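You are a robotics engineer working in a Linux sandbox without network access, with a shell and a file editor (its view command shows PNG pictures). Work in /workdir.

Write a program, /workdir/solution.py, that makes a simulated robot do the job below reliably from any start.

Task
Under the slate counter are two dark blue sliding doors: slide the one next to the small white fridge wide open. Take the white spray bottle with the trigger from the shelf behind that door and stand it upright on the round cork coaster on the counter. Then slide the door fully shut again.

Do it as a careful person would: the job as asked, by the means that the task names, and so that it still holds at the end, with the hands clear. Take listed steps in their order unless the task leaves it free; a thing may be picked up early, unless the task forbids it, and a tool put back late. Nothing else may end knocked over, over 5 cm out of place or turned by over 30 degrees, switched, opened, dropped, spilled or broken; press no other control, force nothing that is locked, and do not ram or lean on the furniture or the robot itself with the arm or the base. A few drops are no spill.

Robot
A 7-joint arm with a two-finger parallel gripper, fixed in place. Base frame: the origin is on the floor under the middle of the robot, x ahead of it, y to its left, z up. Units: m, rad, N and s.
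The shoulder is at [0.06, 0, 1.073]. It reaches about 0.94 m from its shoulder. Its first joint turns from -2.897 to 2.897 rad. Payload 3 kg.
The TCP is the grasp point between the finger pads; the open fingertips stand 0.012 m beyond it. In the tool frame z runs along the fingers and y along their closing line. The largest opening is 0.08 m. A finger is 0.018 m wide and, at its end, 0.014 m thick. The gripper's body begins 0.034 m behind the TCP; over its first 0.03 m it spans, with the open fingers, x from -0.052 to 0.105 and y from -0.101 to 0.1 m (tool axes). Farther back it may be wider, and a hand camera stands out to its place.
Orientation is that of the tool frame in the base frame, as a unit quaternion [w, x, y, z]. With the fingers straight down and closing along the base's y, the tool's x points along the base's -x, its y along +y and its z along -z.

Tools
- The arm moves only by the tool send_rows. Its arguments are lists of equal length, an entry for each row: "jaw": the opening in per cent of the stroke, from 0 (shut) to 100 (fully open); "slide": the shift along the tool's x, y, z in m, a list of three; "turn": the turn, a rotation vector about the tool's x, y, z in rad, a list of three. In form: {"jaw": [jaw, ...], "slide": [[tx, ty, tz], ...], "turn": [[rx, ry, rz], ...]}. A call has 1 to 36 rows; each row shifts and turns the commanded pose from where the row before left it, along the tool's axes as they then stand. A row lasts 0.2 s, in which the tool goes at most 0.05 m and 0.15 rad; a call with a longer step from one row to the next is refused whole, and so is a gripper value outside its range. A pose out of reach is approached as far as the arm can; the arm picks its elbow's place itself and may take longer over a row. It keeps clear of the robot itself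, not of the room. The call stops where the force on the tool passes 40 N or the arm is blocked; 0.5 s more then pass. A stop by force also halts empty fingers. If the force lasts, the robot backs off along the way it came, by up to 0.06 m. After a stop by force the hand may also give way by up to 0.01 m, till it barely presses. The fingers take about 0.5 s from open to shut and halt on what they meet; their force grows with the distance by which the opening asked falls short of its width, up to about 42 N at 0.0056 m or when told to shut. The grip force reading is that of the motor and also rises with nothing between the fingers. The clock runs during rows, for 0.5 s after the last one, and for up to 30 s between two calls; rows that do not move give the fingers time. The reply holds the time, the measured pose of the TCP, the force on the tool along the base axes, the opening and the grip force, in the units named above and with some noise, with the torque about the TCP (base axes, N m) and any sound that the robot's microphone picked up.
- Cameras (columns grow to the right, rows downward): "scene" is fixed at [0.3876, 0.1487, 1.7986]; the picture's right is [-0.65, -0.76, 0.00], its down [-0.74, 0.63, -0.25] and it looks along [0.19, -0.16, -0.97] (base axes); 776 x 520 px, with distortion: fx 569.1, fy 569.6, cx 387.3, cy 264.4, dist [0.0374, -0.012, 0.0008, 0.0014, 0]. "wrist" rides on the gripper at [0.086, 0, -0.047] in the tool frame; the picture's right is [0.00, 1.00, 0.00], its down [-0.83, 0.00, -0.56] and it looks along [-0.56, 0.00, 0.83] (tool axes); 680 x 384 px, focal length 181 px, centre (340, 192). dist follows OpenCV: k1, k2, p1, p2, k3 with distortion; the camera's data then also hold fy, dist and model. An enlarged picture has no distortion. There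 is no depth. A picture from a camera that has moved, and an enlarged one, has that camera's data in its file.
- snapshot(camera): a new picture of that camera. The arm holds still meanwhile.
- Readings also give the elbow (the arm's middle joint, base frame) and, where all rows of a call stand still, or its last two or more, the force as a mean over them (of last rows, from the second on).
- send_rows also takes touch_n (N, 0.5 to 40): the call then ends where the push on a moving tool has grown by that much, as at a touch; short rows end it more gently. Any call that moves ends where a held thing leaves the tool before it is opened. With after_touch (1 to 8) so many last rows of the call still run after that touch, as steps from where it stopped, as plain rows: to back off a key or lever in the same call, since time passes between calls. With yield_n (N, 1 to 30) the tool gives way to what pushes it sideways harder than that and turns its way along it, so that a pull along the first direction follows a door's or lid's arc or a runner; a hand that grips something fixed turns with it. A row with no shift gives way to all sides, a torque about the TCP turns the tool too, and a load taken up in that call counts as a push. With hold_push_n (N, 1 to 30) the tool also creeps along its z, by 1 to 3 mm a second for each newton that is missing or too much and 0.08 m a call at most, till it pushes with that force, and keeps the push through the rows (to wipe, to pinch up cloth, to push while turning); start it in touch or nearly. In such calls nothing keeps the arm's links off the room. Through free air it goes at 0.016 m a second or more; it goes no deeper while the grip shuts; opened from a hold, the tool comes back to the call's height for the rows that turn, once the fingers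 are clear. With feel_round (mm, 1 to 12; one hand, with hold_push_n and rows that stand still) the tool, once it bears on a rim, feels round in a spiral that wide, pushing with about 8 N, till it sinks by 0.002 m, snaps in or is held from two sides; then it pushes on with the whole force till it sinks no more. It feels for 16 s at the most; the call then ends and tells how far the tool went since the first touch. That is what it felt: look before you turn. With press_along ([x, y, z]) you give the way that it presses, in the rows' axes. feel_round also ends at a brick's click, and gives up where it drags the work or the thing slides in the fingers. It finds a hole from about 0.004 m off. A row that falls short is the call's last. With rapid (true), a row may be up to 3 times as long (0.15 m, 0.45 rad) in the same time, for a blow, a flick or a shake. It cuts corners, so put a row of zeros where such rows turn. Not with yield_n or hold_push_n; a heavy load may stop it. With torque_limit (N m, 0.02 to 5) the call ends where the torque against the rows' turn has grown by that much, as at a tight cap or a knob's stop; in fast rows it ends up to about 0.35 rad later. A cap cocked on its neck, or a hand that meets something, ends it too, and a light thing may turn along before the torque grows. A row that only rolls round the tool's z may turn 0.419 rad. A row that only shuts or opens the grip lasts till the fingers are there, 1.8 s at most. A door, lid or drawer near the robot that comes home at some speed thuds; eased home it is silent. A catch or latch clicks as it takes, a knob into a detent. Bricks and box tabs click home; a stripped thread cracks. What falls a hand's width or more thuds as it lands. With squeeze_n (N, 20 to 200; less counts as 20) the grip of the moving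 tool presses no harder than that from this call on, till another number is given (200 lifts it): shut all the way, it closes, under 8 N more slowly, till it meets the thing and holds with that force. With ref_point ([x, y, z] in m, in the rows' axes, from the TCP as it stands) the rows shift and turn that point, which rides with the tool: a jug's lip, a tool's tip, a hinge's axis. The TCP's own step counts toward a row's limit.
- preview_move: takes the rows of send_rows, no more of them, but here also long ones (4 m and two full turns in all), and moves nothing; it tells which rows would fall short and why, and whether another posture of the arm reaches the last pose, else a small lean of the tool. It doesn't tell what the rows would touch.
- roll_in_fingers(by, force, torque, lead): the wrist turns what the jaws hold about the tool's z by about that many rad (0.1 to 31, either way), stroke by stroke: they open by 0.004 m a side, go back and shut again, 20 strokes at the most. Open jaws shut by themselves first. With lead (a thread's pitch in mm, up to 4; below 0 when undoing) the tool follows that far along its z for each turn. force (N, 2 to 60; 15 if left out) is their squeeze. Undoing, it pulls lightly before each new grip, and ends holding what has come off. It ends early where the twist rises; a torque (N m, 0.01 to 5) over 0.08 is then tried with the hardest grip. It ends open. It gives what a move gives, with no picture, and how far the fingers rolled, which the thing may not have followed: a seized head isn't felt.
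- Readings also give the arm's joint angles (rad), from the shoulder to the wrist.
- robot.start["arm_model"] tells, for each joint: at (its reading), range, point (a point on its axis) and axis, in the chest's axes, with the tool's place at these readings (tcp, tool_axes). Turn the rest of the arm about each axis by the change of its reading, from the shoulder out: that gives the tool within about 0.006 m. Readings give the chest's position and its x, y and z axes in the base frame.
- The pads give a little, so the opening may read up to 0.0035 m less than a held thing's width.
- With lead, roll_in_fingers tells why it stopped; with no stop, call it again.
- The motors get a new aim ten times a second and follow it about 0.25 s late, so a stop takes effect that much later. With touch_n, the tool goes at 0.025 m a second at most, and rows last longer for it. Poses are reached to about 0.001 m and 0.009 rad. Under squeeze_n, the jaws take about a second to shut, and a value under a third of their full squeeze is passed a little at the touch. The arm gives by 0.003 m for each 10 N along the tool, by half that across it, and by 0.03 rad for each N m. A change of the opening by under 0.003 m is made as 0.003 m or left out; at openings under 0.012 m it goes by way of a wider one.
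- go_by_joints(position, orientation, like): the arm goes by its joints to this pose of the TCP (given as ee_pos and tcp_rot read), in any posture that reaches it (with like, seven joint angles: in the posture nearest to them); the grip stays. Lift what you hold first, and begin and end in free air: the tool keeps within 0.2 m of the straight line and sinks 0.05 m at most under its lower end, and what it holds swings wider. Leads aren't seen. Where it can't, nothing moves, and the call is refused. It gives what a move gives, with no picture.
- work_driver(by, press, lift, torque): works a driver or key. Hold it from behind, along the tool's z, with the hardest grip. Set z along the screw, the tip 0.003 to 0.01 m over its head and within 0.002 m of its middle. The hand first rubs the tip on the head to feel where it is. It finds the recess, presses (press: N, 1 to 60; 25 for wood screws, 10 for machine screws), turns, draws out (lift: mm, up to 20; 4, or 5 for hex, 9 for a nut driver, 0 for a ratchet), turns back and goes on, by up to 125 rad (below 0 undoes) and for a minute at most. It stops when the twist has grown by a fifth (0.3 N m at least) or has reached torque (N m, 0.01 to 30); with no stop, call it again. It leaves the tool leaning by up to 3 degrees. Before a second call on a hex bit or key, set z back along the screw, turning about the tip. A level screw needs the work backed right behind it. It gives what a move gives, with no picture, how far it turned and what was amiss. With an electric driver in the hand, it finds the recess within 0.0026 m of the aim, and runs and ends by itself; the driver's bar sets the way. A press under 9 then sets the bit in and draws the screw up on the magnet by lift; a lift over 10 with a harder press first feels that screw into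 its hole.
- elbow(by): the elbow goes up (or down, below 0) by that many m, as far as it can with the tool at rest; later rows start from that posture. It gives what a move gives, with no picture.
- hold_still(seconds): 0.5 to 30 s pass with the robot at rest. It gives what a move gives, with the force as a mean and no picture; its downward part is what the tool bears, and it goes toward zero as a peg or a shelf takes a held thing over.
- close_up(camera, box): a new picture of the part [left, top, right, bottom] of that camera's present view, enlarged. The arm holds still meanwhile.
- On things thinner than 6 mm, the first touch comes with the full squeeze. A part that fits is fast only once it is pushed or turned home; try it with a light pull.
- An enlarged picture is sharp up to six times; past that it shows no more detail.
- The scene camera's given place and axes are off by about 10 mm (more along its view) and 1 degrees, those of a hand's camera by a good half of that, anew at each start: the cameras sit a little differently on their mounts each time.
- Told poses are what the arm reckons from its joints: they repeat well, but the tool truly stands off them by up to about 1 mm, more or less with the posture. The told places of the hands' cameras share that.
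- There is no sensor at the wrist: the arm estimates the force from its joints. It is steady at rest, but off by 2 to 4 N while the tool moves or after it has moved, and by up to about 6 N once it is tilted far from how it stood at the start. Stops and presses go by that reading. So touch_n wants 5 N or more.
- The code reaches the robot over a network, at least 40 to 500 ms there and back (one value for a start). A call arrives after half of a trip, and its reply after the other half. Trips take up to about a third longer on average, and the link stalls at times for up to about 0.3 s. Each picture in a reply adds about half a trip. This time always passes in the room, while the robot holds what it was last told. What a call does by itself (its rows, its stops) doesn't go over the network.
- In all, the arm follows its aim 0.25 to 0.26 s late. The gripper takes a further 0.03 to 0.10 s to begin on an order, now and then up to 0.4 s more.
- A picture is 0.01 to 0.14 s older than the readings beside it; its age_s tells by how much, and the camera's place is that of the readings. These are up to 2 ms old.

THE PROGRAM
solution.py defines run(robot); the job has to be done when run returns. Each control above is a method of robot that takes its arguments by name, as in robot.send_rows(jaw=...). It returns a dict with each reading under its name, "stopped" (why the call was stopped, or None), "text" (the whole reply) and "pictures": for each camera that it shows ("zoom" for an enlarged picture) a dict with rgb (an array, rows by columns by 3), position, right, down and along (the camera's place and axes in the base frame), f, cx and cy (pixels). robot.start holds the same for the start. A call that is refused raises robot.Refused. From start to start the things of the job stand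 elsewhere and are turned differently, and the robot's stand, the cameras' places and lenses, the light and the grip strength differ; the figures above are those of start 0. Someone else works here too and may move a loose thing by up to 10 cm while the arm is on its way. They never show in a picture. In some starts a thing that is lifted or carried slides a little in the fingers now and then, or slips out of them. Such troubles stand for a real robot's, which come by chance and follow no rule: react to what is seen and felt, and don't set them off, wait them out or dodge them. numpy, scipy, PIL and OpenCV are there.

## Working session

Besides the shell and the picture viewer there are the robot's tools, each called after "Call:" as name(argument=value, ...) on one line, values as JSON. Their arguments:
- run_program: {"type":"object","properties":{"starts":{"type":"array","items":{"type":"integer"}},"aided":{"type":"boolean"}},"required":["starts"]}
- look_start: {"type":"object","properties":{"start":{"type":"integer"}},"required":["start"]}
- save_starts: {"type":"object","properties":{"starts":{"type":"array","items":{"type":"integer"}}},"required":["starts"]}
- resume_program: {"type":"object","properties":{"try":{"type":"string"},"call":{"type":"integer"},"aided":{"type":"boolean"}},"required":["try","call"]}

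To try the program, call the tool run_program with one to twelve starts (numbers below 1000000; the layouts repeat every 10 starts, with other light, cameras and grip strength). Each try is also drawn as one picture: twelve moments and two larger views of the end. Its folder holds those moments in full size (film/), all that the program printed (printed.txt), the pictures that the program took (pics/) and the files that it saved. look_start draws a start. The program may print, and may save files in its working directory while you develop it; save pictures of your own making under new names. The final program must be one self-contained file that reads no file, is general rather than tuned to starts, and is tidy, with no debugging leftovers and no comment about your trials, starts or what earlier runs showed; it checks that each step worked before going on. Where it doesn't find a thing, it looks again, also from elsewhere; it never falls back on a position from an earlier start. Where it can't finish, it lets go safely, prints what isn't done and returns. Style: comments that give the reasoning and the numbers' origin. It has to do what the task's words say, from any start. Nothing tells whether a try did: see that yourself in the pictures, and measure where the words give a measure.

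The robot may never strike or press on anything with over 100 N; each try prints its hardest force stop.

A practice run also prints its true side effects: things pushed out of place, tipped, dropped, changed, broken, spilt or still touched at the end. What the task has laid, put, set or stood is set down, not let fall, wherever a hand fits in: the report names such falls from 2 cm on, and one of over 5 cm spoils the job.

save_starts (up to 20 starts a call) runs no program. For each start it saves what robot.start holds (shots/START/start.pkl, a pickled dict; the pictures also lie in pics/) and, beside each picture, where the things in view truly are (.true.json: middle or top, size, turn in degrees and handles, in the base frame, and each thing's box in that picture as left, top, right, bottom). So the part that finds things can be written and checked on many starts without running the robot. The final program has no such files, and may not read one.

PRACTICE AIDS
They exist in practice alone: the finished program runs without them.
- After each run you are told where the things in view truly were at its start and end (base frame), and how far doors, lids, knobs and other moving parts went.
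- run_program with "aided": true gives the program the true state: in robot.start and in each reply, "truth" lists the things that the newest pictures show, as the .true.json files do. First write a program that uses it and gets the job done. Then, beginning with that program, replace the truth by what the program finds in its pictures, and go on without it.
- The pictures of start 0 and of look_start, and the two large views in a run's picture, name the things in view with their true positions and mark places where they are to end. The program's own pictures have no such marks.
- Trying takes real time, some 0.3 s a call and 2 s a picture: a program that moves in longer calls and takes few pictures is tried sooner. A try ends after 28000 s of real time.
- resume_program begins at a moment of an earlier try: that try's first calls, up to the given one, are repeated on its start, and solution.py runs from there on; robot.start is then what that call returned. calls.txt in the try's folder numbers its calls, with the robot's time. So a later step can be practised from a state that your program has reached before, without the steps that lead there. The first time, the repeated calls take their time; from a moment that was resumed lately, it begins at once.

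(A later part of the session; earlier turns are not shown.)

Call:
run_program(starts=[100,101,102,103,104,105,106,107,108,109])

```text
start 100: the program ran to its end; ended at 223 s after 130 calls; force stops 0; side effects: none; picture: runs/017_start100/film.png
truly, at the start (base frame, m): shelf cupboard sliding door middle [0.659, 0.07, 0.441], slid to 0.0 (shut 0.0, open 0.54); cork coaster middle [0.733, 0.03, 0.913], turned 102.0 degrees
truly, at the end (base frame, m): shelf cupboard sliding door middle [0.659, 0.07, 0.441], slid to 0.0 (shut 0.0, open 0.54); desengordurante bottle middle [0.738, 0.031, 1.051], turned -127.0 degrees; cork coaster middle [0.733, 0.03, 0.913], turned 102.0 degrees
truly, parts that move: shelf cupboard sliding door slides from 0 (shut) to 540 (open) mm: 0 at the start, 0 to 540 on the way, 0 at the end; small fridge door turns from 0 (shut) to 112 (open) degrees: 0 at the start, 0 to 0 on the way, 0 at the end; sink cupboard sliding door slides from 0 (shut) to 540 (open) mm: 0 at the start, 0 to 0 on the way, 0 at the end; desengordurante bottle trigger turns from 0 (shut) to 20 (open) degrees: -0 at the start, -0 to -0 on the way, -0 at the end
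Done: the bottle stands on the coaster and the door is shut.

start 101: the program ran to its end; ended at 254 s after 149 calls; force stops 0; side effects: none; picture: runs/017_start101/film.png
truly, at the start (base frame, m): shelf cupboard sliding door middle [0.487, 0.303, 0.441], slid to 0.0 (shut 0.0, open 0.54); cork coaster middle [0.623, 0.392, 0.913], turned 115.0 degrees; lid middle [0.495, 0.665, 1.143], turned -65.0 degrees
truly, at the end (base frame, m): shelf cupboard sliding door middle [0.487, 0.303, 0.441], slid to -0.0 (shut 0.0, open 0.54); desengordurante bottle middle [0.626, 0.401, 1.051], turned -66.0 degrees; cork coaster middle [0.623, 0.392, 0.913], turned 115.0 degrees; small fridge door middle [0.927, -0.142, 0.451], turned to 0.0 degrees (shut 0.0, open 112.0)
truly, parts that move: shelf cupboard sliding door slides from 0 (shut) to 540 (open) mm: 0 at the start, 0 to 540 on the way, -0 at the end; small fridge door turns from 0 (shut) to 112 (open) degrees: 0 at the start, 0 to 0 on the way, 0 at the end; sink cupboard sliding door slides from 0 (shut) to 540 (open) mm: 0 at the start, 0 to 0 on the way, 0 at the end; desengordurante bottle trigger turns from 0 (shut) to 20 (open) degrees: -0 at the start, -0 to -0 on the way, -0 at the end
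Done: the bottle stands on the coaster and the door is shut.

start 102: the program ran to its end; ended at 125 s after 98 calls; force stops 1, the hardest at 83 N; side effects: degreaser tipped; degreaser is still touched; degreaser trigger is still touched; picture: runs/017_start102/film.png
truly, at the start (base frame, m): shelf cupboard sliding door middle [0.657, -0.133, 0.441], slid to 0.0 (shut 0.0, open 0.54); cork coaster middle [0.767, -0.264, 0.913], turned -152.0 degrees
truly, at the end (base frame, m): shelf cupboard sliding door middle [1.038, 0.249, 0.441], slid to 0.54 (shut 0.0, open 0.54); desengordurante bottle middle [0.758, -0.253, 1.124], turned 165.0 degrees; desengordurante bottle trigger middle [0.745, -0.317, 1.196], turned to -0.0 degrees (shut 0.0, open 20.0); small basket middle [0.82, -0.467, 0.985], turned 135.0 degrees; salt crock lid middle [0.94, -0.346, 1.025], turned 135.0 degrees; salt crock middle [0.94, -0.346, 0.945], turned 135.0 degrees; lid middle [1.018, -0.141, 1.143], turned -155.0 degrees; dish soap bottle middle [1.018, -0.141, 1.029], turned -155.0 degrees
truly, parts that move: shelf cupboard sliding door slides from 0 (shut) to 540 (open) mm: 0 at the start, 0 to 540 on the way, 540 at the end; small fridge door turns from 0 (shut) to 112 (open) degrees: 0 at the start, 0 to 0 on the way, 0 at the end; sink cupboard sliding door slides from 0 (shut) to 540 (open) mm: 0 at the start, 0 to 0 on the way, 0 at the end; desengordurante bottle trigger turns from 0 (shut) to 20 (open) degrees: -0 at the start, -0 to -0 on the way, -0 at the end
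Trying again: the arm did not get to its posture (the force on the tool passed its limit at 83 N (the readings are from after the stop); the commanded pose is now the measured one)
Trying again: the bottle did not come to stand
Trying again: the bottle did not come to stand
Not done: stand the bottle on the coaster, slide the door shut, take the hand well clear (the bottle could not be set down on the coaster).
The bottle could not be put back: the place is out of the arm's reach

start 103: the program ran to its end; ended at 232 s after 156 calls; force stops 0; side effects: none; picture: runs/017_start103/film.png
truly, at the start (base frame, m): shelf cupboard sliding door middle [0.708, -0.08, 0.441], slid to 0.0 (shut 0.0, open 0.54); cork coaster middle [0.85, -0.11, 0.913], turned -1.0 degrees
truly, at the end (base frame, m): shelf cupboard sliding door middle [0.708, -0.08, 0.441], slid to -0.0 (shut 0.0, open 0.54); desengordurante bottle middle [0.854, -0.107, 1.051], turned -72.0 degrees; cork coaster middle [0.85, -0.11, 0.913], turned -1.0 degrees; small fridge door middle [0.705, -0.706, 0.451], turned to 0.0 degrees (shut 0.0, open 112.0)
truly, parts that move: shelf cupboard sliding door slides from 0 (shut) to 540 (open) mm: 0 at the start, 0 to 540 on the way, -0 at the end; small fridge door turns from 0 (shut) to 112 (open) degrees: 0 at the start, 0 to 0 on the way, 0 at the end; sink cupboard sliding door slides from 0 (shut) to 540 (open) mm: 0 at the start, 0 to 0 on the way, 0 at the end; desengordurante bottle trigger turns from 0 (shut) to 20 (open) degrees: -0 at the start, -0 to -0 on the way, -0 at the end
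Done: the bottle stands on the coaster and the door is shut.

start 104: the program ran to its end; ended at 193 s after 137 calls; force stops 0; side effects: none; picture: runs/017_start104/film.png
truly, at the start (base frame, m): shelf cupboard sliding door middle [0.659, 0.07, 0.441], slid to 0.0 (shut 0.0, open 0.54); cork coaster middle [0.774, 0.034, 0.913], turned 170.0 degrees
truly, at the end (base frame, m): shelf cupboard sliding door middle [0.659, 0.07, 0.441], slid to 0.0 (shut 0.0, open 0.54); desengordurante bottle middle [0.78, 0.039, 1.051], turned -110.0 degrees; cork coaster middle [0.774, 0.034, 0.913], turned 170.0 degrees; small fridge door middle [0.655, -0.556, 0.451], turned to 0.0 degrees (shut 0.0, open 112.0)
truly, parts that move: shelf cupboard sliding door slides from 0 (shut) to 540 (open) mm: 0 at the start, 0 to 540 on the way, 0 at the end; small fridge door turns from 0 (shut) to 112 (open) degrees: 0 at the start, 0 to 0 on the way, 0 at the end; sink cupboard sliding door slides from 0 (shut) to 540 (open) mm: 0 at the start, 0 to 0 on the way, 0 at the end; desengordurante bottle trigger turns from 0 (shut) to 20 (open) degrees: -0 at the start, -0 to -0 on the way, -0 at the end
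Done: the bottle stands on the coaster and the door is shut.

start 105: the program ran to its end; ended at 215 s after 146 calls; force stops 0; side effects: none; picture: runs/017_start105/film.png
truly, at the start (base frame, m): shelf cupboard sliding door middle [0.708, 0.02, 0.441], slid to 0.0 (shut 0.0, open 0.54); cork coaster middle [0.777, 0.018, 0.913], turned 123.0 degrees
truly, at the end (base frame, m): shelf cupboard sliding door middle [0.708, 0.02, 0.441], slid to -0.0 (shut 0.0, open 0.54); desengordurante bottle middle [0.777, 0.019, 1.051], turned -114.0 degrees; cork coaster middle [0.777, 0.018, 0.913], turned 123.0 degrees
truly, parts that move: shelf cupboard sliding door slides from 0 (shut) to 540 (open) mm: 0 at the start, 0 to 540 on the way, -0 at the end; small fridge door turns from 0 (shut) to 112 (open) degrees: 0 at the start, 0 to 0 on the way, 0 at the end; sink cupboard sliding door slides from 0 (shut) to 540 (open) mm: 0 at the start, 0 to 0 on the way, 0 at the end; desengordurante bottle trigger turns from 0 (shut) to 20 (open) degrees: -0 at the start, -0 to -0 on the way, -0 at the end
Done: the bottle stands on the coaster and the door is shut.

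start 106: the program ran to its end; ended at 185 s after 134 calls; force stops 0; side effects: none; picture: runs/017_start106/film.png
truly, at the start (base frame, m): shelf cupboard sliding door middle [0.381, 0.551, 0.441], slid to 0.0 (shut 0.0, open 0.54); cork coaster middle [0.472, 0.641, 0.913], turned 113.0 degrees
truly, at the end (base frame, m): shelf cupboard sliding door middle [0.381, 0.551, 0.441], slid to -0.0 (shut 0.0, open 0.54); desengordurante bottle middle [0.472, 0.652, 1.051], turned -66.0 degrees; cork coaster middle [0.472, 0.64, 0.913], turned 113.0 degrees; small fridge door middle [0.821, 0.106, 0.451], turned to 0.0 degrees (shut 0.0, open 112.0)
truly, parts that move: shelf cupboard sliding door slides from 0 (shut) to 540 (open) mm: 0 at the start, 0 to 540 on the way, -0 at the end; small fridge door turns from 0 (shut) to 112 (open) degrees: 0 at the start, 0 to 0 on the way, 0 at the end; sink cupboard sliding door slides from 0 (shut) to 540 (open) mm: 0 at the start, 0 to 0 on the way, 0 at the end; desengordurante bottle trigger turns from 0 (shut) to 20 (open) degrees: -0 at the start, -0 to -0 on the way, -0 at the end
Done: the bottle stands on the coaster and the door is shut.

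start 107: the program ran to its end; ended at 172 s after 124 calls; force stops 0; side effects: none; picture: runs/017_start107/film.png
truly, at the start (base frame, m): shelf cupboard sliding door middle [0.659, 0.07, 0.441], slid to 0.0 (shut 0.0, open 0.54); cork coaster middle [0.81, 0.033, 0.913], turned 4.0 degrees
truly, at the end (base frame, m): shelf cupboard sliding door middle [0.659, 0.07, 0.441], slid to -0.0 (shut 0.0, open 0.54); desengordurante bottle middle [0.813, 0.034, 1.051], turned -114.0 degrees; cork coaster middle [0.81, 0.033, 0.913], turned 4.0 degrees; small fridge door middle [0.655, -0.556, 0.451], turned to 0.0 degrees (shut 0.0, open 112.0)
truly, parts that move: shelf cupboard sliding door slides from 0 (shut) to 540 (open) mm: 0 at the start, 0 to 540 on the way, -0 at the end; small fridge door turns from 0 (shut) to 112 (open) degrees: 0 at the start, 0 to 0 on the way, 0 at the end; sink cupboard sliding door slides from 0 (shut) to 540 (open) mm: 0 at the start, 0 to 0 on the way, 0 at the end; desengordurante bottle trigger turns from 0 (shut) to 20 (open) degrees: -0 at the start, -0 to -0 on the way, -0 at the end
Done: the bottle stands on the coaster and the door is shut.

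start 108: the program ran to its end; ended at 291 s after 185 calls; force stops 0; side effects: none; picture: runs/017_start108/film.png
truly, at the start (base frame, m): shelf cupboard sliding door middle [0.416, 0.444, 0.441], slid to 0.0 (shut 0.0, open 0.54); cork coaster middle [0.557, 0.539, 0.913], turned 98.0 degrees
truly, at the end (base frame, m): shelf cupboard sliding door middle [0.416, 0.444, 0.441], slid to -0.0 (shut 0.0, open 0.54); desengordurante bottle middle [0.564, 0.542, 1.051], turned -79.0 degrees; cork coaster middle [0.557, 0.539, 0.913], turned 98.0 degrees; small fridge door middle [0.856, 0.0, 0.451], turned to 0.0 degrees (shut 0.0, open 112.0)
truly, parts that move: shelf cupboard sliding door slides from 0 (shut) to 540 (open) mm: 0 at the start, 0 to 540 on the way, -0 at the end; small fridge door turns from 0 (shut) to 112 (open) degrees: 0 at the start, 0 to 0 on the way, 0 at the end; sink cupboard sliding door slides from 0 (shut) to 540 (open) mm: 0 at the start, 0 to 0 on the way, 0 at the end; desengordurante bottle trigger turns from 0 (shut) to 20 (open) degrees: -0 at the start, -0 to -0 on the way, -0 at the end
Trying again: the bottle does not stand on the coaster's middle
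Done: the bottle stands on the coaster and the door is shut.

start 109: the program ran to its end; ended at 235 s after 173 calls; force stops 0; side effects: none; picture: runs/017_start109/film.png
truly, at the start (base frame, m): shelf cupboard sliding door middle [0.658, 0.02, 0.441], slid to 0.0 (shut 0.0, open 0.54); cork coaster middle [0.829, -0.01, 0.913], turned -53.0 degrees
truly, at the end (base frame, m): shelf cupboard sliding door middle [0.658, 0.02, 0.441], slid to 0.0 (shut 0.0, open 0.54); desengordurante bottle middle [0.834, -0.009, 1.051], turned -125.0 degrees; cork coaster middle [0.829, -0.01, 0.913], turned -53.0 degrees
truly, parts that move: shelf cupboard sliding door slides from 0 (shut) to 540 (open) mm: 0 at the start, 0 to 540 on the way, 0 at the end; small fridge door turns from 0 (shut) to 112 (open) degrees: 0 at the start, 0 to 0 on the way, 0 at the end; sink cupboard sliding door slides from 0 (shut) to 540 (open) mm: 0 at the start, 0 to 0 on the way, 0 at the end; desengordurante bottle trigger turns from 0 (shut) to 20 (open) degrees: -0 at the start, -0 to -0 on the way, -0 at the end
Done: the bottle stands on the coaster and the door is shut.
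```

```bash
cd /workdir; grep -n "" runs/017_start102/trace.txt | sed -n '48,140p' | cut -c1-200; ls runs/017_start102/pics | grep png | tr '\n' ' '
```

```text
48:   approach [0.98 0.99 0.99] [ 0.2115  0.133   0.6299 -0.      0.      0.084 ]
49:39 go_by_j 55.6 [0.0487 0.1609 0.6297] F [ 1.9  1.8 -2. ] gap 0.05 q [ 0.42  1.44 -0.49  1.8  -1.87  1.21  0.22] cl 0.131 sl 0.28 off 0.01  
50:40 go_by_j 56.5 [0.0782 0.1565 0.6297] F [ 2.1  0.6 -3.2] gap 0.05 q [ 0.36  1.46 -0.5   1.73 -1.92  1.19  0.19] cl 0.110 sl 0.27 off 0.01  
51:41 snapshot
52:   approach [0.98 0.99 0.99] [ 0.2121  0.1327  0.6296 -0.      0.      0.0824]
53:42 go_by_j 58.0 [0.1067 0.1504 0.6296] F [ 1.7  0.7 -2.5] gap 0.05 q [ 0.31  1.49 -0.53  1.66 -1.95  1.16  0.18] cl 0.091 sl 0.24 off 0.02  
54:43 go_by_j 58.9 [0.1359 0.1459 0.6297] F [ 3.7  2.3 -2.7] gap 0.05 q [ 0.26  1.52 -0.56  1.57 -1.97  1.12  0.16] cl 0.069 sl 0.21 off 0.02  
55:44 snapshot
56:   approach [0.98 0.99 0.97] [0.2127 0.1331 0.6298 0.     0.     0.0718]
57:45 go_by_j 60.6 [0.1652 0.1406 0.63  ] F [ 3.   1.5 -2.7] gap 0.05 q [ 0.16  1.53 -0.54  1.48 -2.02  1.12  0.12] cl 0.048 sl 0.20 off 0.02  
58:46 snapshot
59:   approach [0.95 0.98 0.94] [0.2131 0.1334 0.6296 0.     0.     0.0074]
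60:47 send_ro 62.4 [0.1755 0.1398 0.6293] F [ 2.   1.6 -2.2] gap 0.05 q [ 0.14  1.54 -0.55  1.44 -2.04  1.1   0.1 ] cl 0.042 sl 0.19 {'touch_n': 8}  
61:48 send_ro 64.6 [0.2101 0.1339 0.6303] F [ 1.3  0.7 -1.4] gap 0.05 q [ 0.07  1.59 -0.57  1.31 -2.05  1.05  0.06] cl 0.021 sl 0.14 {'touch_n': 8}  
62:49 send_ro 66.2 [0.2102 0.1344 0.6305] F [ 1.4  1.8 -1.3] gap 0.03 q [ 0.07  1.59 -0.57  1.31 -2.05  1.05  0.06] cl 0.021 sl 0.14 {}  
63:50 send_ro 67.4 [0.2099 0.134  0.6424] F [  3.6   1.3 -11. ] gap 0.03 q [ 0.08  1.56 -0.58  1.35 -2.06  1.04  0.08] cl 0.018 sl 0.17 {}  
64:51 snapshot
65:   held 0.83 [ 0.2132  0.1341  0.6409  0.0213 -0.0016  0.0109] [ 0.0033  0.0001 -0.0015]
66:52 go_by_j 69.1 [0.1895 0.1367 0.65  ] F [  4.4   2.4 -10.9] gap 0.03 q [ 0.14  1.51 -0.57  1.46 -2.05  1.07  0.11] cl 0.020 sl 0.22 off 0.01  
67:53 go_by_j 70.0 [0.1711 0.1411 0.6596] F [  3.7   3.5 -10.4] gap 0.03 q [ 0.19  1.46 -0.57  1.55 -2.04  1.09  0.13] cl 0.027 sl 0.26 off 0.01  
68:54 go_by_j 71.1 [0.1199 0.1487 0.66  ] F [  4.2   2.1 -11.6] gap 0.02 q [ 0.29  1.41 -0.54  1.71 -2.    1.15  0.18] cl 0.061 sl 0.32 off 0.01  
69:55 go_by_j 72.1 [0.0701 0.158  0.6599] F [  4.   -0.1 -10.9] gap 0.02 q [ 0.41  1.38 -0.53  1.83 -1.92  1.18  0.21] cl 0.097 sl 0.35 off 0.01  
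70:56 go_by_j 73.1 [0.0202 0.1662 0.6594] F [ 3.5  1.8 -9.7] gap 0.02 q [ 0.43  1.31 -0.44  1.94 -1.91  1.29  0.22] cl 0.121 sl 0.42 off 0.01  
71:57 snapshot
72:   held 0.84 [ 0.0281  0.1515  0.5682 -0.8875 -0.5568 -1.068 ] [ 0.0079 -0.0147 -0.0912]
73:58 snapshot
74:   coaster scene 1.0 [0.196 0.266 0.916] 
75:59 go_by_j 75.4 [-0.1028  0.4169  0.6581] F [  1.9  -0.1 -10.2] gap 0.02 q [ 0.31  1.   -0.06  1.8  -1.68  0.88  0.41] cl 0.126 sl 0.72 off 0.02  
76:60 go_by_j 76.9 [-0.0645  0.5174  0.8134] F [ -0.2  -0.2 -14.1] gap 0.02 q [ 0.28  0.8  -0.01  1.69 -1.48  0.86  0.  ] cl 0.077 sl 0.93 off 0.27 the force on the tool passed its limit at 83 N (the 
77:61 snapshot
78:   coaster scene 1.0 [0.196 0.266 0.916] 
79:62 go_by_j 78.3 [-0.1112  0.561   0.8799] F [  2.3   0.9 -10.2] gap 0.02 q [ 0.43  0.73 -0.04  1.64 -1.28  0.99 -0.07] cl 0.134 sl 1.00 off 0.01  
80:63 go_by_j 79.8 [-0.0827  0.582   1.1489] F [ 1.8  0.3 -9.1] gap 0.02 q [ 0.22  0.36  0.13  1.61 -1.2   0.91 -0.62] cl 0.152 sl 1.14 off 0.02  
81:64 go_by_j 81.0 [0.0216 0.5386 1.2217] F [ 1.2  1.1 -9.9] gap 0.02 q [-0.02  0.36  0.19  1.49 -1.1   0.76 -0.91] cl 0.158 sl 1.02 off 0.03  
82:65 go_by_j 82.1 [0.0848 0.505  1.2353] F [  0.6   1.6 -10.1] gap 0.02 q [-0.19  0.4   0.26  1.42 -1.06  0.66 -1.06] cl 0.154 sl 0.95 off 0.01  
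83:66 hold_st 84.7 [0.0853 0.5047 1.2333] F [ 1.   1.6 -9.3] gap 0.02 q [-0.18  0.41  0.25  1.42 -1.09  0.66 -1.05] cl 0.154 sl 0.96   
84:67 snapshot
85:   held 0.86 [ 0.0346  0.5628  1.1681  0.0236  0.0401 -0.7614] [-0.0506  0.058  -0.0652]
86:   coaster wrist 0.96 [0.19  0.274 0.916] 
87:68 go_by_j 87.6 [0.1131 0.3189 1.3778] F [ 2.5  2.1 -9.9] gap 0.02 q [-0.64  0.08  0.48  1.56 -0.92  0.73 -1.3 ] cl 0.172 sl 1.10 off 0.03  
88:69 go_by_j 89.4 [0.0497 0.2365 1.4429] F [ 2.4 -0.8 -9.7] gap 0.02 q [-1.3  -0.31  0.92  1.7  -0.48  0.8  -1.48] cl 0.170 sl 1.23 off 0.04  
89:70 go_by_j 91.4 [0.0987 0.2482 1.3464] F [ 2.3  0.1 -9.1] gap 0.02 q [-1.99 -0.76  1.34  1.72  0.04  0.72 -1.55] cl 0.133 sl 0.87 off 0.07  
90:71 go_by_j 92.8 [0.1884 0.2002 1.2316] F [ 2.1 -1.4 -9.4] gap 0.02 q [-2.35 -1.03  1.53  1.68  0.34  0.64 -1.56] cl 0.134 sl 0.51 off 0.07  
91:72 hold_st 95.3 [0.1882 0.1997 1.232 ] F [  1.8  -1.4 -10.8] gap 0.02 q [-2.35 -1.02  1.52  1.68  0.34  0.64 -1.56] cl 0.134 sl 0.51   
92:73 snapshot
93:   held 0.89 [ 0.1905  0.2725  1.1595 -0.026  -0.0319 -1.539 ] [ 0.0023  0.0728 -0.0725]
94:   coaster hover 0.0 [0.188 0.49  0.916] 
95:74 send_ro 98.1 [0.1902 0.201  1.1957] F [ 2.3 -1.1 -9.4] gap 0.02 q [-2.36 -1.03  1.58  1.71  0.35  0.61 -1.54] cl 0.134 sl 0.50 {'touch_n': 8}  
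96:75 snapshot
97:   held 0.89 [ 0.1904  0.2755  1.1254  0.0031 -0.0043 -1.5453] [ 0.0002  0.0745 -0.0703]
98:76 send_ro 99.6 [0.1896 0.1998 1.1869] F [ 2.8 -0.8 -7.7] gap 0.02 q [-2.36 -1.03  1.58  1.72  0.35  0.6  -1.54] cl 0.134 sl 0.51 {'touch_n': 8}  
99:77 send_ro 102.6 [0.1895 0.1998 1.1636] F [ 2.3 -0.1 -9.5] gap 0.02 q [-2.36 -1.05  1.61  1.75  0.36  0.56 -1.52] cl 0.131 sl 0.51 {'touch_n': 6}  
100:78 snapshot
101:   held 0.89 [ 0.1903  0.2753  1.0915 -0.0144 -0.0143 -1.5707] [ 0.0008  0.0754 -0.0721]
102:79 send_ro 103.9 [0.1894 0.1998 1.1653] F [  2.7  -1.8 -10.3] gap 0.02 q [-2.35 -1.04  1.61  1.75  0.36  0.57 -1.52] cl 0.132 sl 0.51 {'touch_n': 6}  
103:80 snapshot
104:   held 0.89 [ 0.1903  0.2756  1.0945  0.0114 -0.0283 -1.5981] [ 0.0009  0.0758 -0.0708]
105:81 send_ro 105.2 [0.189  0.2002 1.1632] F [ 3.5 -1.5 -9.9] gap 0.02 q [-2.35 -1.05  1.61  1.76  0.36  0.56 -1.52] cl 0.132 sl 0.51 {'touch_n': 6}  
106:82 snapshot
107:   held 0.9 [ 0.1902  0.2764  1.092   0.0094 -0.0371 -1.5918] [ 0.0012  0.0762 -0.0712]
108:83 snapshot
109:   coaster scene 0.05 [0.272 0.344 0.916] 
110:84 go_by_j 107.4 [0.03   0.5287 1.2456] F [ 1.5  0.6 -9.6] gap 0.02 q [-2.08 -1.16  1.49  1.37  0.65  0.83 -1.78] cl 0.128 sl 0.56 off 0.29  
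111:85 hold_st 110.0 [0.0317 0.5264 1.2453] F [  2.1  -0.6 -10.1] gap 0.02 q [-2.08 -1.16  1.49  1.38  0.65  0.82 -1.78] cl 0.128 sl 0.56   
112:86 snapshot
113:   held 0.86 [-0.0078  0.5833  1.1773 -0.0466  0.0303 -0.9459] [-0.0396  0.0569 -0.068 ]
114:   coaster wrist 0.97 [0.19  0.274 0.916] 
115:87 go_by_j 112.5 [0.1951 0.2035 1.2292] F [ 2.8 -1.5 -9.8] gap 0.02 q [-2.38 -1.12  1.49  1.66  0.56  0.65 -1.74] cl 0.135 sl 0.48 off 0.11  
116:88 hold_st 115.1 [0.1954 0.2034 1.23  ] F [  2.4  -1.4 -10.5] gap 0.02 q [-2.38 -1.12  1.49  1.66  0.56  0.65 -1.74] cl 0.135 sl 0.48   
117:89 snapshot
118:   held 0.88 [ 0.1922  0.2748  1.1584 -0.0168 -0.0573 -1.5192] [-0.0032  0.0714 -0.0716]
119:   coaster hover 0.0 [0.24  0.384 0.916] 
120:90 send_ro 117.8 [0.1972 0.2016 1.1948] F [ 2.4 -1.1 -9.2] gap 0.02 q [-2.38 -1.11  1.54  1.68  0.57  0.64 -1.74] cl 0.136 sl 0.48 {'touch_n': 8}  
121:91 snapshot
122:   held 0.88 [ 0.1903  0.2749  1.1241 -0.0052  0.0252 -1.484 ] [-0.0069  0.0733 -0.0707]
123:92 send_ro 119.3 [0.1949 0.2011 1.1877] F [ 2.5 -1.8 -9. ] gap 0.02 q [-2.37 -1.12  1.54  1.71  0.58  0.61 -1.73] cl 0.135 sl 0.49 {'touch_n': 8}  
124:93 send_ro 122.5 [0.1951 0.2013 1.164 ] F [ 2.1 -1.8 -9.7] gap 0.02 q [-2.37 -1.15  1.56  1.74  0.61  0.57 -1.73] cl 0.130 sl 0.49 {'touch_n': 6}  
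125:94 snapshot
126:   held 0.89 [ 0.1897  0.2747  1.0937  0.0213 -0.0162 -1.503 ] [-0.0054  0.0733 -0.0703]
127:95 send_ro 123.9 [0.1957 0.2011 1.1625] F [ 1.8 -0.5 -9.2] gap 0.02 q [-2.37 -1.16  1.57  1.74  0.61  0.57 -1.73] cl 0.130 sl 0.49 {'touch_n': 6}  
128:96 snapshot
129:   held 0.88 [ 0.1907  0.2749  1.0911 -0.0128  0.0106 -1.4657] [-0.005   0.0738 -0.0714]
130:97 send_ro 125.2 [0.1951 0.201  1.1649] F [  2.2  -1.1 -10.3] gap 0.02 q [-2.37 -1.15  1.56  1.74  0.61  0.57 -1.73] cl 0.130 sl 0.49 {'touch_n': 6}  
131:98 snapshot
132:   held 0.88 [ 0.1894  0.2738  1.0945 -0.0014  0.0053 -1.4817] [-0.0057  0.0729 -0.0704]
000_scene.png 000_wrist.png 006_zoom.png 007_wrist.png 011_wrist.png 013_wrist.png 037_wrist.png 040_wrist.png 042_wrist.png 046_wrist.png 049_wrist.png 053_wrist.png 055_wrist.png 061_wrist.png 068_wrist.png 069_scene.png 072_scene.png 079_wrist.png 087_wrist.png 090_wrist.png 093_wrist.png 096_wrist.png 098_wrist.png 099_scene.png 102_wrist.png 106_wrist.png 108_wrist.png 112_wrist.png 114_wrist.png 116_wrist.png 
```

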